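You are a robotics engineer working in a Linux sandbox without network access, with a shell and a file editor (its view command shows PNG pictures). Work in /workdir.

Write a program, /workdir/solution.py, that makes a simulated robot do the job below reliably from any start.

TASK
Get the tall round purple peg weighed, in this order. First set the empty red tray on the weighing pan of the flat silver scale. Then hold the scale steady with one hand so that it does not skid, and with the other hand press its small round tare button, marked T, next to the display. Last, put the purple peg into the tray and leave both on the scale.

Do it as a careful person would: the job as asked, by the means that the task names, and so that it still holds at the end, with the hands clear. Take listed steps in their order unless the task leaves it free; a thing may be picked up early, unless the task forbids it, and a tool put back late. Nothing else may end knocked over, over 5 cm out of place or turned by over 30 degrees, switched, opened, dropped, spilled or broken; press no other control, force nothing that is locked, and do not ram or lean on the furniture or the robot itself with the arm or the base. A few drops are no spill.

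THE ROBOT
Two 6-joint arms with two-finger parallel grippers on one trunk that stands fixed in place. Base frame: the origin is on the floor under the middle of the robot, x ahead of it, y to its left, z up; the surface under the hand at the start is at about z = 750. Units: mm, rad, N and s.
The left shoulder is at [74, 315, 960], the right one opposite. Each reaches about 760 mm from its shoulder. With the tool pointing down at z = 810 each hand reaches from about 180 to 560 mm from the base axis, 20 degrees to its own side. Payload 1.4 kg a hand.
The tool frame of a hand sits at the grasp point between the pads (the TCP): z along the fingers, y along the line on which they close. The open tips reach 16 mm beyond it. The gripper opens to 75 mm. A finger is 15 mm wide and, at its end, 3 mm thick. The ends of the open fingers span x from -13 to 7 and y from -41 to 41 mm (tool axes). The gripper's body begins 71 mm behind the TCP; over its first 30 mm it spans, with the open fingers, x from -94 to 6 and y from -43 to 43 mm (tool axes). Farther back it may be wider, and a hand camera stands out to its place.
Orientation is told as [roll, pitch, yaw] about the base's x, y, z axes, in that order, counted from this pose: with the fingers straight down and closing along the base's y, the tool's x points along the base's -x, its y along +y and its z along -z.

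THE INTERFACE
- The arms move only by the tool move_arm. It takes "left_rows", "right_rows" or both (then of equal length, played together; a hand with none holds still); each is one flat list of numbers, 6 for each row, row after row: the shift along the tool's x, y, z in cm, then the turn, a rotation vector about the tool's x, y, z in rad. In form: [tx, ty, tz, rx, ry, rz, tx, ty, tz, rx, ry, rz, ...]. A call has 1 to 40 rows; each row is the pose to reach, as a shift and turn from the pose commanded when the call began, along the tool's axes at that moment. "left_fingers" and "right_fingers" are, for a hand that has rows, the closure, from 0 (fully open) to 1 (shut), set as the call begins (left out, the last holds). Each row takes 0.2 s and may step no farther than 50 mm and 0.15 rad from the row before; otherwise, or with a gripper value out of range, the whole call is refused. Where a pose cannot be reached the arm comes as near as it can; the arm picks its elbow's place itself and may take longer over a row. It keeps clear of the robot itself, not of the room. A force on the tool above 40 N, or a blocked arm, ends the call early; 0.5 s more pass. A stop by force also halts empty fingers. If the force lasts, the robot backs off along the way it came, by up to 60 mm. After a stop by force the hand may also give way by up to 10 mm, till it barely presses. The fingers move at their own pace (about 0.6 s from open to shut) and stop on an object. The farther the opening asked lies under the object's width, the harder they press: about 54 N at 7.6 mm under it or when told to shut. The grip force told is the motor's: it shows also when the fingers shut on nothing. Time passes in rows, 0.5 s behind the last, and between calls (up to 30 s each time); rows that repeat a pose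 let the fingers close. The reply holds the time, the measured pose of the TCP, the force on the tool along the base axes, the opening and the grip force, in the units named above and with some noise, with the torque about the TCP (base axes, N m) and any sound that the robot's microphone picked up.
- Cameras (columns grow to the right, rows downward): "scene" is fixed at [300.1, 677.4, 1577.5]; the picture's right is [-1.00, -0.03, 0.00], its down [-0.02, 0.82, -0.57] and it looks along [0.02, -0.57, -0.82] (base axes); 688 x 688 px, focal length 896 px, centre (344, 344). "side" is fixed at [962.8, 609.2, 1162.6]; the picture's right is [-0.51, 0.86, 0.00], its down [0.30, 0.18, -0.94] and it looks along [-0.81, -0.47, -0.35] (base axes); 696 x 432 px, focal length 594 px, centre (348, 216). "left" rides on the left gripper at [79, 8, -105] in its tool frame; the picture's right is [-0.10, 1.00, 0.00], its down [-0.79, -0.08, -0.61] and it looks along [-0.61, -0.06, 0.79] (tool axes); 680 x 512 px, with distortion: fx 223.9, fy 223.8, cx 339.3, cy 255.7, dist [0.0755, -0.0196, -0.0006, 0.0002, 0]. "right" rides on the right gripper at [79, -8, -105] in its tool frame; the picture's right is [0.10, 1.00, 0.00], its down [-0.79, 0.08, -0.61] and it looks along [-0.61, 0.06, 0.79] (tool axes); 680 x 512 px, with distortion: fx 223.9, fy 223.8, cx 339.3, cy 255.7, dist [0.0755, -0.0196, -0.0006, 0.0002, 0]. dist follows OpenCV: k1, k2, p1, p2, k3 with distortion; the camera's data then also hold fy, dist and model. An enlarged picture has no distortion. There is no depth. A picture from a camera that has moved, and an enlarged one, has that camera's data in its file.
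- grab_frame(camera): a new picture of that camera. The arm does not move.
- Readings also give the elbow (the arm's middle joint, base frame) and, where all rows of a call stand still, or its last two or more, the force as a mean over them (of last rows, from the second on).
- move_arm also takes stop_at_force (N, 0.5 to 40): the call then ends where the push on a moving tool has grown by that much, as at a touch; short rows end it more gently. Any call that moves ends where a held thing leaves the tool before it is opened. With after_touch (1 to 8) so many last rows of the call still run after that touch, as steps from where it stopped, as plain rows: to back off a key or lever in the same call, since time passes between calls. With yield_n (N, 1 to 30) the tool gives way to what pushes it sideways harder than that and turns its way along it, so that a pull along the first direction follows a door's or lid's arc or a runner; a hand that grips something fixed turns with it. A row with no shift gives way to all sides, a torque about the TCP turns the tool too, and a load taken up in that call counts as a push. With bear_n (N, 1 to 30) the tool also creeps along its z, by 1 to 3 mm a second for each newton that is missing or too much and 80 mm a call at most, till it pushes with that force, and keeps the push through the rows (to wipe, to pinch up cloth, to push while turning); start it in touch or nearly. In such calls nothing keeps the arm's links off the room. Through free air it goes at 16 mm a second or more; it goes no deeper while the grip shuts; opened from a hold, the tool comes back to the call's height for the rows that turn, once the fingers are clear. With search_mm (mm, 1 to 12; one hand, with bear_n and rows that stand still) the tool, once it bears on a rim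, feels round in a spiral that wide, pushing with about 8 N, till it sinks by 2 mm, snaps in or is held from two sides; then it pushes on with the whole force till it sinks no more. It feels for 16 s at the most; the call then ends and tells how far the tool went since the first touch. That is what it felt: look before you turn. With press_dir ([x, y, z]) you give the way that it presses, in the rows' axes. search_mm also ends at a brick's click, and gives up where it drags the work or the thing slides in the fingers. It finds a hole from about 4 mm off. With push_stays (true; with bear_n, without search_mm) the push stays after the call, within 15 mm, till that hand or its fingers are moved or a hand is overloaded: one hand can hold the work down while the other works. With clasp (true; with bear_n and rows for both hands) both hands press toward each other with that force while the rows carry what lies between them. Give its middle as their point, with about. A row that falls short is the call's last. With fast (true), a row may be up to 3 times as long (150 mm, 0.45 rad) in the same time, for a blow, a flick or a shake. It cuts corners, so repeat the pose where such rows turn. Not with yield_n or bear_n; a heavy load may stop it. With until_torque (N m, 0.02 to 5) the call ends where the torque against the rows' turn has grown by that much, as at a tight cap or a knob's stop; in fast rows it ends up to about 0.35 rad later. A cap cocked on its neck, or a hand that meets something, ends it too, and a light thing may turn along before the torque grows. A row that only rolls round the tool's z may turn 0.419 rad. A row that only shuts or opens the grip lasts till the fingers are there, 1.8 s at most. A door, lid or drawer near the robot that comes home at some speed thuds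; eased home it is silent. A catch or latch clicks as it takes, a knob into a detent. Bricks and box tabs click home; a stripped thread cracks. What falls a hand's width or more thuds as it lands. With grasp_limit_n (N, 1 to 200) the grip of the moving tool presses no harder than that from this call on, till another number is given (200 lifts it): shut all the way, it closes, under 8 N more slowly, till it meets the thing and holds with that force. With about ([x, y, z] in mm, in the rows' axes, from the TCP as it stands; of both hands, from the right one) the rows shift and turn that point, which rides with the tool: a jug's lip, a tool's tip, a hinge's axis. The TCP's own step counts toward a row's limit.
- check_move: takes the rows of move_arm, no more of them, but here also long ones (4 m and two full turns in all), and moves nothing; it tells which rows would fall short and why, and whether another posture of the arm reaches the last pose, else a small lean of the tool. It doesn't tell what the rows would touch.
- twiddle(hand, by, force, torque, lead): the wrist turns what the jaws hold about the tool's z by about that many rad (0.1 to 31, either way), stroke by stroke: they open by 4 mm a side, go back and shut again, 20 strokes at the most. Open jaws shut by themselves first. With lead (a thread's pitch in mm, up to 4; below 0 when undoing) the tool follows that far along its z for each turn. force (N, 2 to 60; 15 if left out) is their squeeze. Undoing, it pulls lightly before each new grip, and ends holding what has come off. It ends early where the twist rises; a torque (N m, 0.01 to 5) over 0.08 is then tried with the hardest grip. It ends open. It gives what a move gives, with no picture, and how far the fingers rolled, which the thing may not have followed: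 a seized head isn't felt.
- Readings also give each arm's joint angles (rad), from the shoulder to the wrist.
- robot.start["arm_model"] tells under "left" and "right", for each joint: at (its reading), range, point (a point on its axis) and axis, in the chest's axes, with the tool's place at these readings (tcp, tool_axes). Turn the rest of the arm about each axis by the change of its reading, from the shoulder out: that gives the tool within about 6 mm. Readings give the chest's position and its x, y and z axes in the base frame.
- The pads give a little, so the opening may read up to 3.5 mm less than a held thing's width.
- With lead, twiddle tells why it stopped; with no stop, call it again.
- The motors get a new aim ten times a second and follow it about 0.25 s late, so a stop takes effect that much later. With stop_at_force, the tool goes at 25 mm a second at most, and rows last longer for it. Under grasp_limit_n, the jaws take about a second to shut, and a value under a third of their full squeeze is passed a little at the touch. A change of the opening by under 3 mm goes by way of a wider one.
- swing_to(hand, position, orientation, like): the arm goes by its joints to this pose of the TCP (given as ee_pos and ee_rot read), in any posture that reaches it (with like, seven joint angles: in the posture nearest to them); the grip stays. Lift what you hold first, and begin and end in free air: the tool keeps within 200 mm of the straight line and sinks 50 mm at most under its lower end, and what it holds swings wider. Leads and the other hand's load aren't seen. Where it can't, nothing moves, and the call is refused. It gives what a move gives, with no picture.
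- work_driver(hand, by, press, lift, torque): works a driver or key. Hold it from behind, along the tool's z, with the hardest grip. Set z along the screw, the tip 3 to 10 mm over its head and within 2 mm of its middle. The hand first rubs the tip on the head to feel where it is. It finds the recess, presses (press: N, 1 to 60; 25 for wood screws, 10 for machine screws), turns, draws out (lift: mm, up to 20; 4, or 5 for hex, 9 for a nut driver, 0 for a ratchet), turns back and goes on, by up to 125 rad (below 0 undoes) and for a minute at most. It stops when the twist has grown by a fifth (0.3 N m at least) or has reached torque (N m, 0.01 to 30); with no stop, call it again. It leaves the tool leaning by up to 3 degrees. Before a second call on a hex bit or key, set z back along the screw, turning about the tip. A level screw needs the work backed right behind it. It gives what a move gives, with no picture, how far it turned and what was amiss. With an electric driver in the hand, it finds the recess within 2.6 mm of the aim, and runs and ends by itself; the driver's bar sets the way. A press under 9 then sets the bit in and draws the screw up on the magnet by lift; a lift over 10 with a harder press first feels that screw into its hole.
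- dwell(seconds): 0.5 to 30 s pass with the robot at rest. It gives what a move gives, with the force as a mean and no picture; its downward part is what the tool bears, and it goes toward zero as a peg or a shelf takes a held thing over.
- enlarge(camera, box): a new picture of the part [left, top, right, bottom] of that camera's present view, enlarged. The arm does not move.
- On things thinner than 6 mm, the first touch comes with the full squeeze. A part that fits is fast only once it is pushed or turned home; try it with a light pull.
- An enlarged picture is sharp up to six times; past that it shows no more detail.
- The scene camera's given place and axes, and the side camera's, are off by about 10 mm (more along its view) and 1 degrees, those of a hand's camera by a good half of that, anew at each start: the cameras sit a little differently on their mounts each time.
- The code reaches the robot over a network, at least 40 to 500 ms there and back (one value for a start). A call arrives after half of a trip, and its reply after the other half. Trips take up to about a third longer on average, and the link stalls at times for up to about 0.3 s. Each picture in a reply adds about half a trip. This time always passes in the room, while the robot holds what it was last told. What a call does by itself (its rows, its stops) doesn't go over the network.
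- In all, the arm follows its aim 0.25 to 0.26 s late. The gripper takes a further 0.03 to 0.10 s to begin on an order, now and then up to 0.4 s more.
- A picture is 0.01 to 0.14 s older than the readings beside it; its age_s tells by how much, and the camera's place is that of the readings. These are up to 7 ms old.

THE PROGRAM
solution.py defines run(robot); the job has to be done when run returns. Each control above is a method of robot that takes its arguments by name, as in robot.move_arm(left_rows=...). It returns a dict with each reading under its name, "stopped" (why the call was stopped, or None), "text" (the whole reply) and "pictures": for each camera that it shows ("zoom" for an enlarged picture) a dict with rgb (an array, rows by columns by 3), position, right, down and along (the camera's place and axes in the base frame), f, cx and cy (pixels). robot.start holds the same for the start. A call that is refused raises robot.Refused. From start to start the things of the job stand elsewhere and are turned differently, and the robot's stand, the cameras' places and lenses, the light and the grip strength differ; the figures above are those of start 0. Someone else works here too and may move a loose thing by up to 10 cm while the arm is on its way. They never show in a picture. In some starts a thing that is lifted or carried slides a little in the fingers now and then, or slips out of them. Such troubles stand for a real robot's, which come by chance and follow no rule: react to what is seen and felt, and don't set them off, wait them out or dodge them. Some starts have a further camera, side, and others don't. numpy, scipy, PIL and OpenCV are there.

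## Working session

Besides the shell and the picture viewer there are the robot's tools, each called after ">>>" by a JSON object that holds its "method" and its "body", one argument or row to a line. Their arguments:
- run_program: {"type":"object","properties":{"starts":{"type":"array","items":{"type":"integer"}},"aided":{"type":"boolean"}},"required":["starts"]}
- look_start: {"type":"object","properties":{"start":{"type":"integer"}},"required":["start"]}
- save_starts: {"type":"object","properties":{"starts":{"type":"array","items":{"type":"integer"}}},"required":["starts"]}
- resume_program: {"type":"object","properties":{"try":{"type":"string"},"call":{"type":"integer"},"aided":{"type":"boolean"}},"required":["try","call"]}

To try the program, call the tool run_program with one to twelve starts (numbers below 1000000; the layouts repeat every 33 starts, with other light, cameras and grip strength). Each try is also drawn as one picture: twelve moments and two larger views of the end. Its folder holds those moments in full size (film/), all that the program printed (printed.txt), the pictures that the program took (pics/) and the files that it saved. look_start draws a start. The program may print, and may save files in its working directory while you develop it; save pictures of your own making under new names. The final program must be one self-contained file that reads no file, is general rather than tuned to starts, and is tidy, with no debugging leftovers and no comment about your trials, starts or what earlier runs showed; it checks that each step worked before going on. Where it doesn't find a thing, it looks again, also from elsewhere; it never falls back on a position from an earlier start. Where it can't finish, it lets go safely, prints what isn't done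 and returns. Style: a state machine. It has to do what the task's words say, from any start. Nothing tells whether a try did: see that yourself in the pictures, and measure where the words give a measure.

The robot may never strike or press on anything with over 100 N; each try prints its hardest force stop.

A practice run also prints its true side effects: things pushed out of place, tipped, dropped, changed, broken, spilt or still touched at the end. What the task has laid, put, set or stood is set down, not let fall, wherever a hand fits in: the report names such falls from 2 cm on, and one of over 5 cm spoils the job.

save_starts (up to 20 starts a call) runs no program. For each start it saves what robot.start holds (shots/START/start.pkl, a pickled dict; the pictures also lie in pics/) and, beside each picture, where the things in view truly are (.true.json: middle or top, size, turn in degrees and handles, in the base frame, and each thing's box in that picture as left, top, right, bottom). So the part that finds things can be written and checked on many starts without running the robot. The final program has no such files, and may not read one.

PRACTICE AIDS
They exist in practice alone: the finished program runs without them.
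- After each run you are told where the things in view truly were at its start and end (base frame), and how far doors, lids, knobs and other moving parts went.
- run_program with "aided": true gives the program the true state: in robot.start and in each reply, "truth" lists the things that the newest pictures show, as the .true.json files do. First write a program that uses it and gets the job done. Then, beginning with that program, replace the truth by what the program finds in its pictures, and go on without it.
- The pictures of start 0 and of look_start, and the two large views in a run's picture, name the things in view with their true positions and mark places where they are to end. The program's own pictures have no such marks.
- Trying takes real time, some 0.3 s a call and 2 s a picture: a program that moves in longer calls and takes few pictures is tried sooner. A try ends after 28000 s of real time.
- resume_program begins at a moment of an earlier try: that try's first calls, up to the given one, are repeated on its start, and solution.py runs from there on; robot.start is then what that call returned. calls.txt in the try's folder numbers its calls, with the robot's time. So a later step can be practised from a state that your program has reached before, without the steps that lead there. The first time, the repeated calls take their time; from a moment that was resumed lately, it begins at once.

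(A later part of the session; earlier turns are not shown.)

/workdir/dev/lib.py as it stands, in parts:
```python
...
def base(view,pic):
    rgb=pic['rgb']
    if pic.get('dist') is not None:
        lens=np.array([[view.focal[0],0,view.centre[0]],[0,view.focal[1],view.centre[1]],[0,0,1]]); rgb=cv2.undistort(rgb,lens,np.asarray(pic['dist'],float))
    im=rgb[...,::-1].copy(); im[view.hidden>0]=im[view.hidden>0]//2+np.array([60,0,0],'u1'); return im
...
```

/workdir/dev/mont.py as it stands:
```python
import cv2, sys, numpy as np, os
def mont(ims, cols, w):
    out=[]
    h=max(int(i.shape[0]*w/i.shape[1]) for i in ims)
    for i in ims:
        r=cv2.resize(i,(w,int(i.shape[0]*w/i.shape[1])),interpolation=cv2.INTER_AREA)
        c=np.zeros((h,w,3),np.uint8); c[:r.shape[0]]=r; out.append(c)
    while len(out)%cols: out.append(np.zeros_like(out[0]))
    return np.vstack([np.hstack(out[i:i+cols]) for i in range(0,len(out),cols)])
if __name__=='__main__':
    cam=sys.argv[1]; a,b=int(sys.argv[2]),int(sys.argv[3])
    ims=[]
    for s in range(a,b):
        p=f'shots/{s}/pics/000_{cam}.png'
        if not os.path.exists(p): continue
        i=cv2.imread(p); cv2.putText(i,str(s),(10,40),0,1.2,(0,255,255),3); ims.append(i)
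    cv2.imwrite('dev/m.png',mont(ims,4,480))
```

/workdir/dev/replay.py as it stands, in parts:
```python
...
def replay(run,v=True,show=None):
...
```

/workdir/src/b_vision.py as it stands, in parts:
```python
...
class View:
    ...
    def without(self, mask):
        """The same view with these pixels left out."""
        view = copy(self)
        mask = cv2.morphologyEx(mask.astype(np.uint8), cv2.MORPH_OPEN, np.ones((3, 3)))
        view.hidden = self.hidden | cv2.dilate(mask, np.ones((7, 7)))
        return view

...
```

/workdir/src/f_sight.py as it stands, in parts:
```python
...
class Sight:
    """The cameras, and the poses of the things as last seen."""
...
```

```bash
cd /workdir; cat src/e_plan.py src/f_sight.py
```

```text
# ---------------------------------------------------------------------------- planning

GRIP_HEIGHT = {"tray": 23.0, "standing": 50.0, "lying": 19.0}       # of the TCP over the floor
TRAY_OPENING, PEG_OPENING = 42.0, 64.0
CARRY_LIFT = 28.0                       # of a tray over the pan
PEG_LIFT = TRAY_SIZE[2] + 14            # of the peg over the tray's floor
HOLD_AT = (-60.0, -86.0)                # bare housing beside the display, opposite the button
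HOVER = 7.0

Box = namedtuple("Box", "pose size")
FIXTURES = [Box(shift(500, 0, TABLE_Z - 50), (1200, 2000, 50)),     # the table
            Box(shift(35, 0, TABLE_Z), (200, 1000, 105)),           # the robot's stand
            Box(shift(60, 300, 850), (90, 90, 150)), Box(shift(60, -300, 850), (90, 90, 150))]
UNREACHABLE = 100.0


def hand_balls(tool, opening):
    """The fingers (without their tips), body and camera of a hand as balls: x, y, z, radius."""
    fingers = [(x, side * (opening / 2 + y), z, radius) for side in (1, -1) for x, y, z, radius in
               ((0, 2, -4, 7), (-18, 2, -4, 4), (-3, 5, -25, 11), (-30, 4, -20, 7),
                (-8, 13, -48, 15), (-45, 10, -45, 13))]
    body = [(x, y, z, 20) for x in (-74, -44, -14) for y in (-32, 0, 32) for z in (-78, -105)]
    balls = np.array(fingers + body + [(-44, 0, -160, 52), (35, 0, -118, 15), (92, 0, -118, 27)])
    return np.c_[apply(tool, balls[:, :3]), balls[:, 3]]


def clearance(balls, boxes):
    gaps = []
    for box in boxes:
        local = np.abs(apply(inv(box.pose), balls[:, :3]) - [0, 0, box.size[2] / 2])
        gaps.append(norm(np.maximum(local - np.divide(box.size, 2), 0), axis=1) - balls[:, 3])
    return np.min(gaps)


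def strain(hand, tool, opening, boxes):
    """How awkward a pose is: zero with room to spare for the joints and around the hand."""
    margin = hand.margin(tool)
    if margin < JOINT_MARGIN:
        return UNREACHABLE
    gap = clearance(hand_balls(tool, opening), FIXTURES + boxes)
    return UNREACHABLE if gap < 1 else 3 * max(0.3 - margin, 0) + max(15 - gap, 0) / 7


def cheapest(options, what):
    """The best of these (cost, choice) pairs."""
    cost, choice = min(options, key=lambda option: option[0], default=(UNREACHABLE, None))
    if cost >= UNREACHABLE:
        raise Setback(f"there is no way to {what}")
    return choice


def tray_spots(hand, load, scale, boxes):
    """(cost, pose in the scale's frame) for the ways to set the held tray on the pan."""
    for half, skew, (x, y) in product((0, np.pi), (0, -0.12, 0.12), ((0, 0), (-7, -4), (7, -4))):
        spot = shift(PAN_AT[0] + x, PAN_AT[1] + y, SCALE_SIZE[2]) @ turn(z=half + skew)
        tool = scale @ spot @ inv(load)
        hides_display = (inv(scale) @ tool)[1, 3] > PAN_AT[1] + 30
        cost = 8 * abs(skew) + abs(x) / 7 + 0.6 * hides_display
        if hand.margin(shift(z=CARRY_LIFT) @ tool) >= JOINT_MARGIN:
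            yield cost + strain(hand, tool, TRAY_OPENING / 2, boxes), spot


def tray_grips(hand, tray, boxes):
    """(cost, tool pose in the tray's frame) for the ways to take the tray by a wall."""
    for wall, way, pitch in product(range(4), (0, np.pi), (-0.3, -0.15, 0, 0.15, 0.3, 0.45, 0.6)):
        depth = TRAY_SIZE[1 - wall % 2] / 2 - TRAY_WALL
        grip = (turn(z=wall * np.pi / 2) @ shift(0, -depth, GRIP_HEIGHT["tray"]) @ turn(x=TRAY_DRAFT)
                @ tool_at((0, 0, 0), way, 0, pitch))
        tool = tray @ grip
        if hand.margin(shift(z=SCALE_SIZE[2] + CARRY_LIFT) @ tool) >= JOINT_MARGIN:
            beyond = max(norm(tool[:2, 3]) - norm(tray[:2, 3]), 0)      # other things stand there
            yield (1.5 * (wall % 2) + beyond / 40 + 2 * (pitch - 0.1) ** 2
                   + strain(hand, tool, TRAY_OPENING, boxes)), grip


def peg_grips(hand, peg, boxes):
    """(cost, tool pose in the peg's frame) for the ways to take the peg across its axis."""
    if is_standing(peg):
        place, yaws = peg[:3, 3] + [0, 0, GRIP_HEIGHT["standing"]], np.arange(24) * np.pi / 12
    else:
        place = peg_middle(peg) + [0, 0, GRIP_HEIGHT["lying"] - PEG_RADIUS]
        yaws = np.arctan2(peg[1, 2], peg[0, 2]) + np.array([0, np.pi])
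    for yaw, pitch in product(yaws, (-0.2, 0, 0.2, 0.4, 0.6)):
        tool = tool_at(place, yaw, 0, pitch)
        if hand.margin(shift(z=SCALE_SIZE[2] + PEG_LIFT) @ tool) >= JOINT_MARGIN:
            twist = abs(wrap(yaw - hand.arm.heading(tool)))
            yield (0.2 * twist + 2 * (pitch - 0.1) ** 2 + strain(hand, tool, PEG_OPENING, boxes),
                   inv(peg) @ tool)


def peg_spots(hand, tool, load, tray, boxes):
    """(cost, pose in the tray's frame) for the ways to set down the peg that this tool holds."""
    rest = resting_peg(tool @ load, 0, 0, 0)
    for x, yaw in product((0, -25, 25), np.arange(-8, 8) * np.pi / 8):
        goal = shift(*apply(tray, [x, 0, TRAY_WALL])) @ turn(z=yaw) @ rest
        there = goal @ inv(load)
        if hand.margin(shift(z=PEG_LIFT) @ there) >= JOINT_MARGIN:
            yield (abs(x) / 25 + 0.2 * abs(yaw) + strain(hand, there, PEG_OPENING, boxes),
                   inv(tray) @ goal)


def table_spots(hand, near, boxes):
    """(cost, pose) for the free places on the table at which the hand can put its load."""
    held, kind = hand.tool @ hand.load, hand.holds
    rest = turn(z=yaw_of(held)) if kind is TRAY else resting_peg(held, 0, 0, 0)
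    for x, y, yaw in product(range(260, 541, 40), range(-280, 401, 40), (0, -0.6, 0.6)):
        spot = shift(x, y, TABLE_Z) @ turn(z=yaw) @ rest
        tool, rim = spot @ inv(hand.load), apply(spot, kind.corners)
        if (hand.margin(shift(z=60) @ tool) >= JOINT_MARGIN
                and clearance(np.c_[rim, np.zeros(len(rim))], boxes) > 35):
            yield norm(spot[:2, 3] - near) / 100 + abs(yaw) + strain(hand, tool, 60, boxes), spot


def fingertip_poses(hand, scale, point, boxes):
    """(cost, tool pose in the scale's frame) for the ways to put the shut fingers on a point."""
    for twist, roll, pitch in product((0, -0.35, 0.35, -0.7, 0.7, -1.1, 1.1),
                                      (0, 0.15, 0.3, 0.45, 0.6), (-0.15, 0, 0.2, 0.4, 0.6)):
        aim = tool_at(point, np.pi / 2 + twist, -hand.outward * roll, pitch) @ shift(z=-TIP_Z)
        if hand.margin(shift(z=HOVER) @ scale @ aim @ shift(z=-30)) >= JOINT_MARGIN:
            yield (0.6 * abs(twist) + 4 * (roll - 0.2) ** 2 + 3 * pitch ** 2
                   + strain(hand, scale @ aim, 0, boxes)), aim


def two_hand_poses(holder, presser, scale, boxes):
    """(cost, (hold, press)) for pairs of poses at which the two hands keep apart."""
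    lists = []
    for hand, point in ((holder, (*HOLD_AT, SCALE_SIZE[2])), (presser, (*BUTTON_AT, BUTTON_TOP))):
        best = sorted(fingertip_poses(hand, scale, point, boxes), key=lambda option: option[0])[:30]
        lists.append([(cost, aim, hand_balls(aim, 0)) for cost, aim in best])
    for (cost, hold, first), (other_cost, press, second) in product(*lists):
        gap = (norm(first[:, None, :3] - second[:, :3], axis=2) - first[:, 3:] - second[:, 3]).min()
        if gap > 25:
            yield cost + other_cost + max(60 - gap, 0) / 20, (hold, press)

# ---------------------------------------------------------------------------- what is where

NEAR = 340.0                            # from this distance a hand's camera measures exactly


def middle_of(kind, pose):
    return apply(pose, [0, 0, kind.size[2] / 2])


def lies_within(pose, size, point, inset=0.0):
    return (np.abs(apply(inv(pose), point)[..., :2]) < np.divide(size[:2], 2) - inset).all(axis=-1)


class Sight:
    """The cameras, and the poses of the things as last seen."""

    def __init__(self, link, hands):
        self.link, self.hands = link, {hand.side: hand for hand in hands}
        self.cameras = list(self.hands) + [c for c in link.robot.start["pictures"] if c not in self.hands]
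        self.poses = {}

    def __getitem__(self, kind):
        return self.poses[kind.name]

    def __setitem__(self, kind, pose):
        self.poses[kind.name] = pose

    def loose(self):
        return [kind for kind in (SCALE, TRAY, PEG)
                if all(hand.holds is not kind for hand in self.hands.values())]

    def boxes(self, but=None):
        return [Box(self[kind], kind.size) for kind in self.loose() if kind is not but]

    def view(self, camera, box=None):
        view = (self.hands[camera].view(box) if camera in self.hands
                else View(self.link.picture(camera, box)))
        view.source = camera
        for hand in self.hands.values():
            hide_hand(view, hand.tool, hand.opening)
        return view

    def enlarged(self, view, kind, pose):
        """A new view of just that thing."""
        pixels, size = view.project(apply(pose, kind.corners)), view.hidden.shape[::-1]
        middle = (pixels.min(axis=0) + pixels.max(axis=0)) / 2
        half = np.maximum(np.ptp(pixels, axis=0) * 0.6 + 20, np.divide(size, 10))
        corner = np.clip(middle - half, 0, np.subtract(size, 80))
        return self.view(view.source, [*corner, *np.clip(middle + half, corner + 80, size)])

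    def floor_under(self, kind, pose):
        middle = middle_of(kind, pose)
        floor = TABLE_Z
        if kind is not SCALE and lies_within(self[SCALE], SCALE_SIZE, middle):
            floor += SCALE_SIZE[2]
        if kind is PEG and lies_within(self[TRAY], TRAY_SIZE, middle):
            floor += TRAY_WALL
        return floor

    def may_lean(self, tray):
        """Whether the tray may rest partly on the scale and partly on the table."""
        touches = lies_within(self[SCALE], SCALE_SIZE, apply(tray, TRAY_CORNERS)).any()
        return touches and lean_of(tray) > 0.07 and not lies_within(self[SCALE], SCALE_SIZE, tray[:3, 3], 20)

    def note(self, view, kind, pose, learn=False):
        """Keep a pose, brought to rest on its floor.  A near one may correct the hand."""
        eye, middle, floor = view.camera[:3, 3], middle_of(kind, pose), self.floor_under(kind, pose)
        near = view.source in self.hands and norm(middle - eye) < NEAR
        if near and kind is TRAY and self.may_lean(pose):
            self[kind] = pose
        elif near and kind is PEG:
            self[kind] = resting_peg(pose, *middle[:2], floor)
            self[kind][2, 3] += np.clip(middle[2] - peg_middle(self[kind])[2], -12, 12)
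        elif near and learn:
            hand = self.hands[view.source]
            self[kind] = hand.learn(pose, floor)
            view.camera, view.pivot = hand.tool @ hand.mount, hand.tool[:3, 3]
        else:
            height = PEG_RADIUS if kind is PEG and not is_standing(pose) else kind.size[2] / 2
            x, y, _ = view.on_plane(view.project(middle), floor + height)[0]
            self[kind] = (resting_peg(pose, x, y, floor) if kind is PEG
                          else shift(x, y, floor) @ turn(z=yaw_of(pose)))

    def search(self, kinds):
        """Look for these things with every camera; return those that none shows."""
        views, missing = [self.view(camera) for camera in self.cameras], []
        for kind in kinds:
            matches = [(view, recognise(view, kind)) for view in views]
            matches = [(view, match) for view, match in matches if match]
            matches.sort(key=lambda m: -m[1].quality - 0.3 * m[0].pixels_per_mm(m[1].pose[:3, 3]))
            for view, match in matches if not missing else []:
                view = self.enlarged(view, kind, match.pose)
                match = best_match(view, kind, [match.pose])
                if match:
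                    self.note(view, kind, match.pose)
                    break
            else:
                missing.append(kind)
        return missing

    def measure_load(self, view, hand):
        """See how the load sits in the fingers; it may have slid or swivelled there."""
        guesses = (hand.tool @ turn(y=angle) @ shift(z=slide) @ hand.load
                   for slide in (0, 15) for angle in (0, -0.25, 0.25, -0.5, 0.5))
        match = best_match(view, hand.holds, guesses, tilt=0.1)
        if match:
            hand.load = inv(hand.tool) @ match.pose
        return match is not None

    def measure(self, view, kind, levelled=False):
        """Update a pose from a hand's view.  Unless that is levelled already, the thing does it."""
        spread = {"height": 2, "tilt": 0.01} if levelled else {}
        match = recognise(view, kind, self[kind], **spread)
        if match:
            before = self[kind]
            riders = [k for k in self.loose() if kind is SCALE and self.is_on_scale(k)]
            self.note(view, kind, match.pose, learn=not levelled)
            for rider in riders:
                self[rider] = self[kind] @ inv(before) @ self[rider]
        return match is not None

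    def look(self, hand, kinds):
        """Measure these things anew with a hand's camera, and the peg if it shows close by."""
        view = self.view(hand.side)
        if hand.holds:
            self.measure_load(view, hand)
        levelled = kinds[0] is TRAY and self.is_on_scale(TRAY) and self.measure(view, SCALE)
        for kind in kinds:
            if not self.measure(view, kind, levelled):
                raise Setback(f"the {hand.side} hand does not see the {kind.name}")
            levelled = True
        if all(kind is not PEG for kind in (*kinds, hand.holds)):
            match = recognise(view, PEG, self[PEG])
            if match and match.quality >= SURE and norm(match.pose[:3, 3] - view.camera[:3, 3]) < NEAR:
                self.note(view, PEG, match.pose)

    def track(self, hand, kind):
        before = self[kind]
        self.look(hand, [kind])
        axis = 2 if kind is PEG else 0
        if (norm(middle_of(kind, self[kind]) - middle_of(kind, before)) > 40
                or before[:3, axis] @ self[kind][:3, axis] < np.cos(0.25)):
            raise Moved(f"the {kind.name} is somewhere else")

    def digits(self, hand):
        """How many digits the scale shows to this hand or else to another camera, or None."""
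        for camera in sorted(self.cameras, key=lambda c: c != hand.side):
            view = self.view(camera)
            match = recognise(view, SCALE, self[SCALE])
            if match and view.pixels_per_mm(match.pose[:3, 3]) < 1.5:
                view = self.enlarged(view, SCALE, match.pose)
                match = best_match(view, SCALE, [match.pose])
            count = count_digits(view, match.pose) if match else None
            if count:
                return count
        return None

    def is_on_scale(self, kind):
        return kind is not SCALE and lies_within(self[SCALE], SCALE_SIZE, middle_of(kind, self[kind]), 10)

    def tray_is_on_pan(self):
        tray = inv(self[SCALE]) @ self[TRAY]
        return norm(tray[:2, 3] - PAN_AT) < 18 and abs(wrap(yaw_of(tray), np.pi)) < 0.25

    def peg_is_in_tray(self):
        return lies_within(self[TRAY], TRAY_SIZE, peg_middle(self[PEG]), PEG_RADIUS / 2)
```

```bash
cd /workdir; cat src/g_job.py src/z_dev.py dev/replay.py dev/lib.py
```

```text
# ---------------------------------------------------------------------------- the job

# Places of a hand as x, y (toward its own side), z and pitch.  It rests at the first.
LOOKOUTS = [(300, 330, 950, 0.15), (380, 130, 980, 0.25), (450, 300, 960, 0.45), (230, 200, 990, 0.0)]
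HOLD_FORCE, PRESS_FORCES, TOUCH_FORCE, GUARD_FORCE = 9, (5, 8, 12, 16), 2, 18
GRIP_WIDTHS = {"tray": (0.7, 9.0), "peg": (22.0, 32.0)}
MAX_VISITS = 12


class Job:
    """The state machine.  Each state does a step, checks it and returns the next state."""

    def __init__(self, robot):
        self.link = Link(robot)
        self.left, self.right = self.hands = [Hand(self.link, side) for side in ("left", "right")]
        self.sight = Sight(self.link, self.hands)
        self.active = self.left
        self.press_pose, self.presses, self.clicked = None, 0, False
        self.tray_set = self.tared = self.peg_set = False

    def run(self):
        state, visits = self.prepare, Counter()
        while state is not None:
            visits[state] += 1
            if visits[state] > MAX_VISITS:
                return self.give_up()
            try:
                state = state()
            except Moved as change:
                print(f"{state.__name__}: {change}")
                state = self.recover if state in (self.hold_scale, self.press_tare) else state
            except Setback as setback:
                print(f"{state.__name__}: {setback}")
                state = self.recover

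    # ---- moves that the states share

    def go_to_lookout(self, hand, lookout):
        x, y, z, pitch = lookout
        goal = tool_at((x, hand.outward * y, z), pitch=pitch)
        if norm(goal[:3, 3] - hand.tool[:3, 3]) > 30:
            hand.travel(goal)
        hand.set_opening(FULL_OPENING)

    def park(self, hand):
        self.go_to_lookout(hand, LOOKOUTS[0])

    def work_with(self, hand):
        self.active = hand
        self.park(self.right if hand is self.left else self.left)

    def check_grip(self, hand):
        least, most = GRIP_WIDTHS[hand.holds.name]
        if not least < hand.opening < most:
            name, hand.holds = hand.holds.name, None
            raise Setback(f"the {name} is not in the fingers, which read {hand.opening:.1f} mm")

    def close_in(self, hand, kind, goal_at, stops):
        """Go to a goal near a thing by stops (distance, tolerance), looking again at each."""
        for distance, tolerance in stops:
            for _ in range(4):
                if clearance(hand_balls(goal_at(0), hand.opening), self.sight.boxes(but=kind)) < -3:
                    raise Moved("something has come in the way")
                guard = GUARD_FORCE if distance < 20 else None
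                hand.move_to(hand.within_reach(goal_at(distance)), max(tolerance, 5), guard)
                if hand.holds:
                    self.check_grip(hand)
                self.sight.track(hand, kind)
                miss = hand.tool[:3, 3] - goal_at(distance)[:3, 3]
                if norm(miss * [1, 1, 0.7]) < tolerance:
                    break
            if norm(miss) > 2 * tolerance:
                raise Setback(f"the {hand.side} hand stays {norm(miss):.0f} mm off its aim")

    def reach_for(self, hand, kind, aim, opening, stops):
        """Bring the empty hand along its own axis to a pose given in the frame of a thing."""
        def goal_at(distance):
            return self.sight[kind] @ aim @ shift(z=-distance)

        hand.travel(goal_at(stops[0][0]))
        hand.set_opening(opening)
        self.close_in(hand, kind, goal_at, stops)

    def lift_load(self, hand, height):
        """Raise the load till its lowest point is that far over the scale's top."""
        for _ in range(2):
            lowest = apply(hand.tool @ hand.load, hand.holds.corners)[:, 2].min()
            missing = TABLE_Z + SCALE_SIZE[2] + height - lowest
            if missing < 6:
                return
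            hand.move_to(hand.within_reach(shift(z=missing) @ hand.tool), 7)
            self.check_grip(hand)
            if not self.sight.measure_load(self.sight.view(hand.side), hand):
                raise Setback(f"the {hand.holds.name} is not seen in the fingers")

    def take(self, hand, kind, lift):
        hand.set_opening(0)
        hand.holds, hand.load = kind, inv(hand.tool) @ self.sight[kind]
        self.check_grip(hand)
        self.lift_load(hand, lift)

    def let_go(self, hand, spot):
        """Lower the load the last bit onto its spot, open the fingers and draw back."""
        hand.bear_down(TOUCH_FORCE, 6)
        self.check_grip(hand)
        height = (hand.tool @ hand.load)[2, 3] - spot[2, 3]
        if height > 8:
            raise Setback(f"the {hand.holds.name} stops {height:.0f} mm over its place")
        hand.set_opening(hand.opening + 32)
        self.sight[hand.holds], hand.holds = spot, None
        hand.withdraw(60)

    def set_down(self, hand, base, spot, lift):
        """Carry the load to a spot given in the frame of a thing, and leave it there."""
        def goal_at(height):
            return shift(z=height) @ self.sight[base] @ spot @ inv(hand.load)

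        self.close_in(hand, base, goal_at, ((lift, 9), (HOVER, 5)))
        self.let_go(hand, self.sight[base] @ spot)

    # ---- states

    def prepare(self):
        for hand in self.hands:
            self.park(hand)
        for hand in self.hands:
            for lookout in LOOKOUTS:
                if not hand.calibrated:
                    self.go_to_lookout(hand, lookout)
                    hand.calibrate()
            self.park(hand)
        return self.survey

    def recover(self):
        """Get the hands clear after a setback."""
        for hand in (self.right, self.left):
            if hand.holds:
                self.check_grip(hand)
            else:
                if hand.opening > 0.7 and hand.read("grasp_force") > 10:
                    hand.set_opening(min(hand.opening + 25, FULL_OPENING))
                hand.climb()
                hand.set_opening(FULL_OPENING)
        return self.survey if all(hand.calibrated for hand in self.hands) else self.prepare

    def survey(self):
        """Find all three things, from other places if need be, and see what is to do."""
        missing = self.sight.search(self.sight.loose())
        for lookout in LOOKOUTS:
            if missing:
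                for hand in self.hands:
                    if not hand.holds:
                        self.go_to_lookout(hand, lookout)
                missing = self.sight.search(missing)
        if missing:
            raise Setback(f"no camera shows the {missing[0].name}")
        if self.active.holds:
            return self.set_tray if self.active.holds is TRAY else self.set_peg
        return self.inspect if self.sight.is_on_scale(TRAY) else self.grasp_tray

    def grasp_tray(self):
        self.tray_set = False
        tray, scale, boxes = self.sight[TRAY], self.sight[SCALE], self.sight.boxes(but=TRAY)
        options = []
        for hand in self.hands:
            for cost, grip in tray_grips(hand, tray, boxes):
                onward = min((c for c, _ in tray_spots(hand, inv(grip), scale, boxes)), default=20)
                options.append((cost + min(onward, 20) + (hand is self.right), (hand, grip)))
        hand, grip = cheapest(options, "take the tray")
        self.work_with(hand)
        self.reach_for(hand, TRAY, grip, TRAY_OPENING, ((110, 25), (45, 6), (0, 4)))
        self.take(hand, TRAY, CARRY_LIFT)
        return self.set_tray

    def set_tray(self):
        hand = self.active
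        self.work_with(hand)
        self.lift_load(hand, CARRY_LIFT)
        options = list(tray_spots(hand, hand.load, self.sight[SCALE], self.sight.boxes()))
        if all(cost >= UNREACHABLE for cost, _ in options):
            return self.put_back
        self.set_down(hand, SCALE, cheapest(options, "reach the pan"), CARRY_LIFT)
        return self.inspect

    def put_back(self):
        """Leave the load on the table near the scale, to take it anew with another grip."""
        hand = self.active
        lift = CARRY_LIFT if hand.holds is TRAY else PEG_LIFT
        spot = cheapest(table_spots(hand, self.sight[SCALE][:2, 3], self.sight.boxes()),
                        f"put the {hand.holds.name} down")
        self.lift_load(hand, lift)
        hand.move_to(shift(z=SCALE_SIZE[2] + lift) @ spot @ inv(hand.load), 8)
        hand.move_to(shift(z=HOVER) @ spot @ inv(hand.load), 5, GUARD_FORCE)
        self.let_go(hand, spot)
        return self.recover

    def inspect(self):
        """Look at the scale from close by, and go on with the first step that is not done."""
        hand, scale = self.active, self.sight[SCALE]
        self.work_with(hand)
        hand.travel(scale @ tool_at((-10 * hand.outward, -25, 150), np.pi / 2))
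        hand.set_opening(FULL_OPENING)
        self.sight.look(hand, [SCALE, TRAY, PEG] if self.sight.is_on_scale(PEG) else [SCALE, TRAY])
        self.tray_set = self.sight.tray_is_on_pan()
        if not self.tray_set:
            return self.grasp_tray
        if not self.tared:
            return self.hold_scale
        self.peg_set = self.sight.peg_is_in_tray()
        return self.finish if self.peg_set else self.grasp_peg

    def hold_scale(self):
        self.work_with(self.left)
        hold, self.press_pose = cheapest(
            two_hand_poses(self.left, self.right, self.sight[SCALE], self.sight.boxes(but=SCALE)),
            "get both hands to the scale")
        self.reach_for(self.left, SCALE, shift(z=HOVER) @ hold, 0, ((80, 25), (30, 8), (0, 5)))
        self.left.bear_down(HOLD_FORCE, 10, push_stays=True)
        if not self.scale_is_held():
            raise Setback("the left hand does not bear on the scale")
        return self.press_tare

    def scale_is_held(self):
        tip = apply(inv(self.sight[SCALE]) @ self.left.tool, [0, 0, TIP_Z])
        return (self.link.readings.get("left_still pressing with") is not None
                and norm(tip - [*HOLD_AT, SCALE_SIZE[2]]) < 30)

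    def press_tare(self):
        hand = self.active = self.right
        self.reach_for(hand, SCALE, shift(z=HOVER) @ self.press_pose, 0, ((80, 25), (30, 5), (0, 3)))
        if not self.scale_is_held():
            raise Setback("the scale is no longer held")
        force = PRESS_FORCES[min(self.presses, len(PRESS_FORCES) - 1)]
        self.presses += 1
        self.clicked = "click" in str(hand.bear_down(force, 9).get("heard"))
        hand.withdraw(45)
        self.link.call("dwell", seconds=1.0)
        self.left.withdraw(45)
        return self.check_tare

    def check_tare(self):
        for _ in range(3):
            digits = self.sight.digits(self.right)
            self.tared = digits == 1 or digits is None and self.clicked
            if self.tared:
                return self.grasp_peg
            self.link.call("dwell", seconds=1.5)
        raise Setback("the scale does not show zero")

    def grasp_peg(self):
        peg, tray, boxes = self.sight[PEG], self.sight[TRAY], self.sight.boxes(but=PEG)
        in_tray = self.sight.boxes(but=PEG)[:1]
        options = []
        for hand in self.hands:
            for cost, grip in sorted(peg_grips(hand, peg, boxes), key=lambda option: option[0])[:40]:
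                onward = min((c for c, _ in peg_spots(hand, peg @ grip, inv(grip), tray, in_tray)),
                             default=20)
                options.append((cost + min(onward, 20) + (hand is self.left), (hand, grip)))
        hand, grip = cheapest(options, "take the peg")
        self.work_with(hand)
        self.reach_for(hand, PEG, grip, PEG_OPENING, ((110, 25), (55, 5), (0, 3.5)))
        self.take(hand, PEG, PEG_LIFT)
        return self.set_peg

    def set_peg(self):
        hand = self.active
        self.work_with(hand)
        self.lift_load(hand, PEG_LIFT)
        options = list(peg_spots(hand, hand.tool, hand.load, self.sight[TRAY], self.sight.boxes(but=TRAY)))
        if all(cost >= UNREACHABLE for cost, _ in options):
            return self.put_back
        self.set_down(hand, TRAY, cheapest(options, "reach the tray"), PEG_LIFT)
        return self.inspect

    def finish(self):
        if self.sight.digits(self.active) == 1:
            raise Setback("the scale shows no weight for the peg")
        for hand in self.hands:
            self.park(hand)
        print("Done: the peg stands in the tray on the tared scale.")

    def give_up(self):
        """Set down what is held, clear the hands and tell what is not done."""
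        def lower_and_open():
            if self.active.holds:
                self.active.bear_down(TOUCH_FORCE, 30)
                self.active.holds = None

        steps = [self.put_back] if self.active.holds else []
        for step in steps + [lower_and_open, self.recover]:
            try:
                step()
            except Setback as setback:
                print(f"{step.__name__}: {setback}")
        undone = [name for name, done in (("setting the tray on the pan", self.tray_set),
                                          ("taring the scale", self.tared),
                                          ("putting the peg into the tray", self.peg_set)) if not done]
        print("Not done: " + ", ".join(undone or ["confirming the weight"]) + ".")


def run(robot):
    Job(robot).run()


# ---- development only
import pickle as _pickle, traceback as _tb, time as _time
np.set_printoptions(precision=2, suppress=True, linewidth=200)
class _Rec:
    def __init__(s, robot):
        s.r=robot; s.start=robot.start; s.Refused=robot.Refused; s.log=[('start',{},s.pack(robot.start))]
    def pack(s, rep):
        rep=dict(rep)
        if rep.get('pictures'):
            rep['pictures']={k:{**p,'rgb':cv2.imencode('.png',p['rgb'])[1]} for k,p in rep['pictures'].items()}
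        return rep
    def __getattr__(s, name):
        def f(**k):
            try: rep=getattr(s.r,name)(**k)
            except s.r.Refused as e:
                s.log.append((name,k,str(e))); raise
            s.log.append((name,k,s.pack(rep))); return rep
        return f
def run(robot):
    rec=_Rec(robot)
    try:
        Job(rec).run()
    except Exception:
        print(_tb.format_exc()[-700:])
    print('calls',len(rec.log),'cpu',round(_time.process_time()))
    _pickle.dump(rec.log,open('log.pkl','wb'))
"""replay.py RUN [verbose] : runs src/ against a recorded log, printing a trace; saves overlays"""
from lib import *
import lib
class End(BaseException): pass
def unpack(rep):
    rep=dict(rep)
    if rep.get('pictures'): rep['pictures']={k:{**p,'rgb':cv2.imdecode(p['rgb'],1)} for k,p in rep['pictures'].items()}
    return rep
class Fake:
    class Refused(Exception): pass
    def __init__(s,log,v): s.log=log; s.i=0; s.start=unpack(log[0][2]); s.v=v; s.pic=None
    def __getattr__(s,name):
        def f(**k):
            s.i+=1
            if s.i>=len(s.log): raise End('log ended')
            n,kk,rep=s.log[s.i]
            if n!=name: raise End(f'diverged at {s.i}: {name} vs {n}')
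            if isinstance(rep,str): print(s.i,'REFUSED',rep); raise s.Refused(rep)
            rep=unpack(rep)
            if rep.get('pictures'): s.pic=list(rep['pictures'].values())[0]
            if s.v and name in('move_arm','dwell'):
                h='left' if 'left_rows' in kk else 'right'
                rows=np.array(kk.get(h+'_rows',[0]*6)).reshape(-1,6)
                ex={a:b for a,b in kk.items() if 'rows' not in a and a!='press_dir'}
                tx=[l for l in rep['text'].split('\n') if 'out of reach' in l or 'short' in l or 'heard' in l or 'clear of' in l]
                print(f"{s.i:3d} {rep['time']:.0f}s {h[0]} n{len(rows)} d{np.round(rows[-1,:3]*10).astype(int)} {ex or ''} -> {np.round(rep[h+'_ee_pos']).astype(int)} F{np.round(rep[h+'_force']).astype(int)} w{rep[h+'_grip_width']}",rep['stopped'] or '',*tx)
            return rep
        return f
def replay(run,v=True,show=None):
    log=pickle.load(open(glob.glob(f'/workdir/runs/{run}*/log.pkl')[0],'rb')); R=Fake(log,v); ims={}; info=[]
    G=lib.__dict__; bm=G['best_match']; cd=G['count_digits']; note=Sight.note
    def canvas(view):
        if R.i not in ims:
            ims[R.i]=base(view,R.pic) if view.hidden.shape==R.pic['rgb'].shape[:2] and np.allclose(view.focal[0],R.pic['f']) and getattr(view,'n',R.i)==R.i else None
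        return ims[R.i]
    vw=Sight.view
    def view(self,c,box=None):
        x=vw(self,c,box); x.n=R.i; ims[R.i]=base(x,R.pic); cv2.putText(ims[R.i],f'{R.i} {c}',(5,25),0,0.8,(0,255,255),2); return x
    def best(view,kind,g,**k):
        m=bm(view,kind,g,**k)
        if m: draw(ims[view.n],view,kind.edges,m.pose)
        t=''
        k2=k.get('tilt')==0.1
        if m and k2:
            h=J.sight.hands[view.source]; l=inv(h.tool)@m.pose; t=f' LOAD {l[:3,3].round(1)} lean{rotvec(levelling(m.pose))[:2]}'
        info.append((view.n,view.source,kind.name,m.quality if m else 0,'tilt' in k))
        if v and (m or k2): print(f'      pic{view.n} {view.source} {kind.name}',f'q{m.quality:.2f} {m.pose[:3,3].round().astype(int)} yaw{np.degrees(yaw_of(m.pose)):.0f} lean{lean_of(m.pose):.2f}{t}' if m else 'none')
        return m
    def count(view,p):
        c=cd(view,p)
        if v: print(f'      pic{view.n} digits',c)
        return c
    G['best_match'],G['count_digits'],Sight.view=best,count,view
    J=Job(R)
    for n in 'prepare recover survey grasp_tray set_tray put_back inspect hold_scale press_tare check_tare grasp_peg set_peg finish give_up'.split():
        def w(f,n):
            def g():
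                if v: print('==',n,'tilt',[np.degrees(rotvec(h.tilt)[:2]).round(1).tolist()+[round(float(h.rise),1)] for h in J.hands])
                return f()
            g.__name__=n; return g
        setattr(J,n,w(getattr(J,n),n))
    try: J.run()
    except End as e: print('END',e)
    finally: G['best_match'],G['count_digits'],Sight.view=bm,cd,vw
    if show:
        L=[cv2.resize(ims[i],(476,358)) for i in show if i in ims]
        while len(L)%4: L.append(L[0]*0)
        cv2.imwrite('/workdir/dev/m.png',np.vstack([np.hstack(L[i:i+4]) for i in range(0,len(L),4)]))
    return J,info,log
if __name__=='__main__':
    show=eval(sys.argv[2]) if len(sys.argv)>2 else None
    replay(sys.argv[1],True,show)
import glob
for _f in sorted(glob.glob('/workdir/src/[a-y]_*.py')): exec(compile(open(_f).read(),_f,'exec'))
import pickle, json, sys
from mont import mont
np.set_printoptions(precision=2,suppress=True,linewidth=200)
def load(s):
    d=pickle.load(open(f'/workdir/shots/{s}/start.pkl','rb'))
    th={}
    for f in glob.glob(f'/workdir/shots/{s}/pics/*.true.json'):
        for t in json.load(open(f))['things']: th[t['name']]=t
    return d,th
def reading(r,h):
    T=shift(*r[h+'_ee_pos']); T[:3,:3]=Rotation.from_euler('xyz',r[h+'_ee_rot']).as_matrix(); return T@TOOL_DOWN
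def truepose(t): return shift(*t['centre'][:2],t['foot_top_z'][0])@turn(z=np.radians(t['yaw']))
def base(view,pic):
    rgb=pic['rgb']
    if pic.get('dist') is not None:
        lens=np.array([[view.focal[0],0,view.centre[0]],[0,view.focal[1],view.centre[1]],[0,0,1]]); rgb=cv2.undistort(rgb,lens,np.asarray(pic['dist'],float))
    im=rgb[...,::-1].copy(); im[view.hidden>0]=im[view.hidden>0]//2+np.array([60,0,0],'u1'); return im
def draw(im,view,edges_of,pose,col=(0,255,0),k=1):
    for e in edges_of(view,pose):
        for u in view.project(apply(pose,e.points)):
            if np.abs(u).max()<5000: cv2.circle(im,(int((u[0]+.5)*k*8-4),int((u[1]+.5)*k*8-4)),8,col,-1,cv2.LINE_AA,3)
    return im
```

```bash
cd /workdir; ls runs; cat runs/008_start3*/printed.txt; cd dev; python3 replay.py 008_start3 | cut -c1-150 | sed -n '/== grasp_peg/,$p' | head -90
```

```text
003_start0
004_start0
005_start1
005_start14
005_start4
005_start6
006_start0
007_start0
008_start1
008_start2
008_start3
008_start4
set_peg: the right hand does not see the tray
set_peg: the right hand does not see the tray
set_peg: the right hand stays 30 mm off its aim
set_peg: the right hand does not see the tray
set_peg: the right hand does not see the tray
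set_peg: the tray is somewhere else
set_peg: the right hand does not see the tray
set_peg: the right hand does not see the tray
set_peg: the right hand does not see the tray
set_peg: the right hand does not see the tray
set_peg: the right hand does not see the tray
set_peg: the right hand does not see the tray
Not done: putting the peg into the tray.
calls 203 cpu 35
== grasp_peg tilt [[-1.1, 1.7, 0.7], [-2.4, 2.4, -0.2]]
 68 76s l n4 d[ -2 -19 -52]  -> [376   6 882] F[ 1  0 -3] w0.0 
 69 80s l n14 d[-160  250 -169]  -> [301 330 950] F[ 3 -1  1] w0.0 
 70 81s l n3 d[0 0 0] {'left_fingers': 0.0} -> [301 330 950] F[2 0 1] w75.0 
 71 83s r n4 d[-13  14 -53]  -> [464 -92 884] F[ 2  1 -2] w0.0 
 72 85s r n10 d[214 125 -30]  -> [ 231 -161  902] F[4 2 1] w0.0 
 73 87s r n3 d[0 0 0] {'right_fingers': 0.1466666666666666} -> [ 231 -162  902] F[0 0 0] w64.4 
 74 88s r n2 d[-2  1  2]  -> [ 228 -161  899] F[1 0 0] w64.4 
      pic75 right peg q1.00 [ 253 -126  744] yaw-0 lean0.06
 76 90s r n4 d[ 7 -6 60]  -> [ 243 -144  845] F[ 0 -1  3] w64.4 
      pic77 right peg q1.00 [ 253 -125  748] yaw6 lean0.05
 78 93s r n4 d[-6 -1 52] {'stop_at_force': 18} -> [ 253 -125  797] F[-2 -2  1] w64.4 
      pic79 right peg q1.00 [ 254 -122  750] yaw11 lean0.03
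 80 94s r n3 d[-1 -1 -2] {'stop_at_force': 18} -> [ 255 -123  799] F[-2 -1  0] w64.4 
      pic81 right peg q1.00 [ 255 -123  750] yaw18 lean0.04
 82 96s r n3 d[0 0 0] {'right_fingers': 1.0} -> [ 256 -122  800] F[-1  0  0] w26.4 
 83 97s r n3 d[0 0 0] {'right_fingers': 1.0} -> [ 256 -122  800] F[0 0 0] w26.4 
 84 99s r n5 d[-31   0 -58]  -> [ 255 -123  861] F[-1 -2 -2] w26.4 
      pic85 right peg q1.00 [ 255 -124  811] yaw12 lean0.04 LOAD [21.7 -0.1 45.4] lean[ 0.04 -0.02]
== set_peg tilt [[-1.1, 1.7, 0.7], [-2.4, 2.4, -0.2]]
 86 103s r n16 d[-203 -174  110]  -> [498  41 864] F[-7 -5 -1] w26.4 
      pic87 right peg q1.00 [498  41 813] yaw12 lean0.03 LOAD [22.1 -0.1 45.2] lean[ 0.03 -0.01]
      pic87 right tray q0.77 [502  40 767] yaw137 lean0.13
 88 105s r n3 d[ 9  4 -3]  -> [491  33 862] F[-7 -4 -1] w26.4 
      pic89 right peg q1.00 [492  35 812] yaw14 lean0.02 LOAD [21.9 -0.1 45.3] lean[-0.02  0.01]
      pic89 right scale q0.87 [493  30 754] yaw-44 lean0.06
set_peg: the right hand does not see the tray
== recover tilt [[-1.1, 1.7, 0.7], [1.1, -2.2, -3.9]]
== survey tilt [[-1.1, 1.7, 0.7], [1.1, -2.2, -3.9]]
      pic90 left scale q0.97 [469  17 744] yaw-47 lean0.03
      pic93 side scale q0.94 [480  37 750] yaw-45 lean0.01
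      pic94 side scale q0.98 [481  38 750] yaw-45 lean0.01
      pic90 left tray q0.79 [477  36 765] yaw133 lean0.07
      pic91 right tray q0.81 [504  49 764] yaw137 lean0.07
      pic92 scene tray q0.95 [489  21 774] yaw135 lean0.02
      pic93 side tray q0.86 [493  48 765] yaw135 lean0.04
      pic95 scene tray q0.72 [479  10 772] yaw135 lean0.01
== set_peg tilt [[-1.1, 1.7, 0.7], [1.1, -2.2, -3.9]]
 96 109s r n3 d[ 22   3 -23]  -> [479   6 864] F[6 5 0] w26.4 
      pic97 right peg q1.00 [479   8 810] yaw14 lean0.01 LOAD [21.9 -0.1 45.4] lean[ 0.   -0.01]
      pic97 right scale q0.97 [485  34 752] yaw-44 lean0.06
set_peg: the right hand does not see the tray
== recover tilt [[-1.1, 1.7, 0.7], [-0.4, 1.0, -4.1]]
== survey tilt [[-1.1, 1.7, 0.7], [-0.4, 1.0, -4.1]]
      pic98 left scale q0.95 [469  18 745] yaw-47 lean0.03
      pic101 side scale q0.93 [480  37 750] yaw-45 lean0.01
      pic102 side scale q0.98 [480  38 750] yaw-44 lean0.01
      pic98 left tray q1.00 [490  23 764] yaw133 lean0.05
      pic99 right tray q0.81 [504  47 761] yaw137 lean0.13
      pic100 scene tray q0.96 [489  21 774] yaw135 lean0.02
      pic101 side tray q1.00 [483  57 763] yaw135 lean0.02
      pic103 side tray q0.96 [485  56 763] yaw135 lean0.02
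== set_peg tilt [[-1.1, 1.7, 0.7], [-0.4, 1.0, -4.1]]
104 113s r n4 d[-40  10  24]  -> [488  49 868] F[-10  -7  -2] w26.4 
      pic105 right peg q0.94 [489  50 814] yaw11 lean0.01 LOAD [22.1 -0.2 44.9] lean[0. 0.]
      pic105 right tray q0.78 [501  46 764] yaw137 lean0.10
106 115s r n3 d[21 -7 -6]  -> [486  30 865] F[-6 -4 -1] w26.4 
      pic107 right peg q1.00 [486  31 813] yaw18 lean0.01 LOAD [21.8 -0.1 45.3] lean[-0.01  0.01]
      pic107 right scale q0.89 [491  34 747] yaw-43 lean0.05
      pic107 right tray q0.82 [506  48 768] yaw137 lean0.03
108 117s r n3 d[-12  -4   9]  -> [494  42 861] F[-5 -4 -1] w26.4 
      pic109 right peg q1.00 [494  43 813] yaw16 lean0.00 LOAD [21.9 -0.1 45.4] lean[ 0. -0.]
      pic109 right tray q0.87 [504  49 769] yaw137 lean0.04
110 119s r n3 d[ 10   3 -14]  -> [483  30 856] F[6 5 0] w26.4 
      pic111 right peg q1.00 [483  31 806] yaw15 lean0.02 LOAD [21.8 -0.2 45.2] lean[ 0.   -0.02]
      pic111 right scale q0.89 [490  33 750] yaw-43 lean0.04
      pic111 right tray q0.80 [507  49 769] yaw136 lean0.04
set_peg: the right hand stays 30 mm off its aim
== recover tilt [[-1.1, 1.7, 0.7], [-0.3, -2.1, 0.4]]
== survey tilt [[-1.1, 1.7, 0.7], [-0.3, -2.1, 0.4]]
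      pic112 left scale q0.93 [470  16 744] yaw-47 lean0.03
      pic115 side scale q0.95 [481  37 750] yaw-45 lean0.01
      pic116 side scale q0.99 [480  38 750] yaw-45 lean0.01
      pic112 left tray q0.78 [477  37 766] yaw133 lean0.06
      pic113 right tray q0.82 [506  47 770] yaw136 lean0.07
      pic114 scene tray q0.95 [489  21 774] yaw134 lean0.01
      pic115 side tray q0.86 [493  48 765] yaw135 lean0.04
      pic117 scene tray q0.74 [479  11 772] yaw135 lean0.01
== set_peg tilt [[-1.1, 1.7, 0.7], [-0.3, -2.1, 0.4]]
118 123s r n3 d[ 19  -4 -15]  -> [481   7 864] F[ 3  2 -1] w26.4 
      pic119 right peg q1.00 [482   8 815] yaw17 lean0.01 LOAD [21.9 -0.1 45.2] lean[-0.01  0.01]
      pic119 right scale q0.94 [487  32 755] yaw-44 lean0.04
set_peg: the right hand does not see the tray
== recover tilt [[-1.1, 1.7, 0.7], [-0.4, 0.3, -3.6]]
== survey tilt [[-1.1, 1.7, 0.7], [-0.4, 0.3, -3.6]]
      pic120 left scale q0.92 [469  17 745] yaw-47 lean0.03
      pic123 side scale q0.93 [481  37 750] yaw-45 lean0.01
      pic124 side scale q0.98 [481  38 750] yaw-45 lean0.01
      pic120 left tray q0.97 [490  22 764] yaw133 lean0.05
      pic121 right tray q0.84 [505  47 763] yaw137 lean0.12
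```

```bash
cd /workdir/dev; python3 replay.py 008_start3 "[87,89,97,105,107,95,100,103]" >/dev/null; ls ../runs/008_start3/ ../runs/008_start3/pics | head -30
```

```text
../runs/008_start3/:
calls.txt
film
film.png
log.pkl
pics
printed.txt
solution.py

../runs/008_start3/pics:
000_left.json
000_left.png
000_right.json
000_right.png
000_scene.json
000_scene.png
000_side.json
000_side.png
003_zoom.json
003_zoom.png
004_zoom.json
004_zoom.png
005_left.json
005_left.png
006_right.json
006_right.png
008_scene.json
008_scene.png
009_side.json
009_side.png
```

View /workdir/dev/m.png

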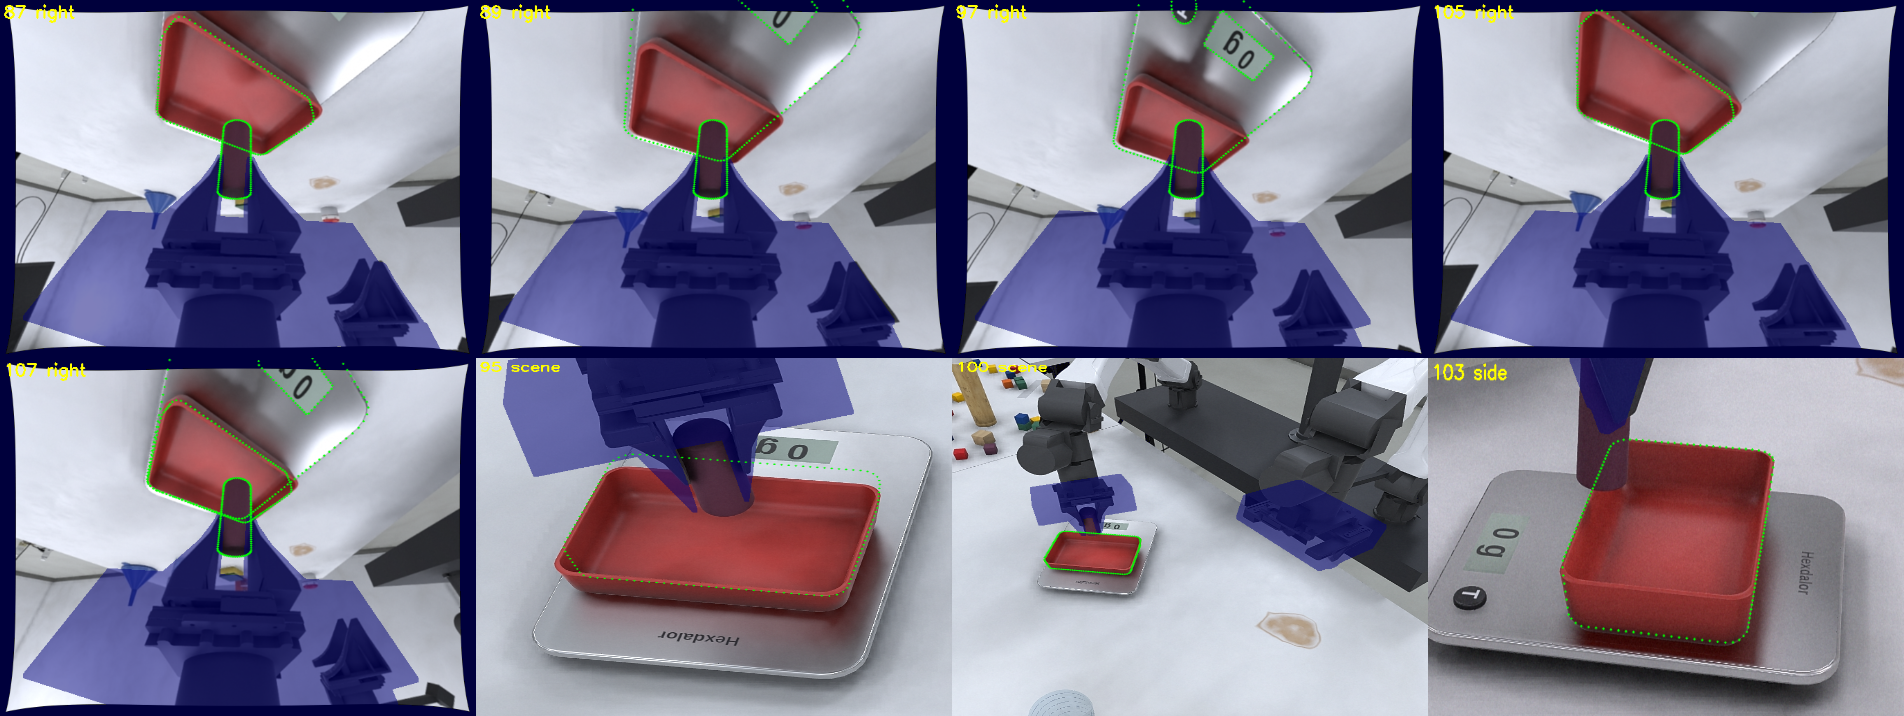

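```bash
cd /workdir/dev; cat > t19.py <<'E'
from replay import *
import replay as rp
views={}
vw=Sight.view
def view(self,c,box=None):
    x=vw(self,c,box); views[self.link.robot.i]=(x,self.link.robot.pic); return x
Sight.view=view
replay(sys.argv[1],False)
L=[]
for i in eval(sys.argv[2]):
    v,p=views[i]; w=v.without(v.is_purple)
    a=base(w,p); r=np.clip(v.red*300+40,0,255).astype('u1'); r=cv2.cvtColor(r,cv2.COLOR_GRAY2BGR)
    m=np.dstack([v.is_purple*255,v.is_red*0,v.is_red*255]).astype('u1')
    L.append(np.hstack([cv2.resize(x,(560,420)) for x in (a,r,m)]))
cv2.imwrite('m.png',np.vstack(L))
E
python3 t19.py 008_start3 "[87,97,95]" > /dev/null
```

```text
(no output)
```

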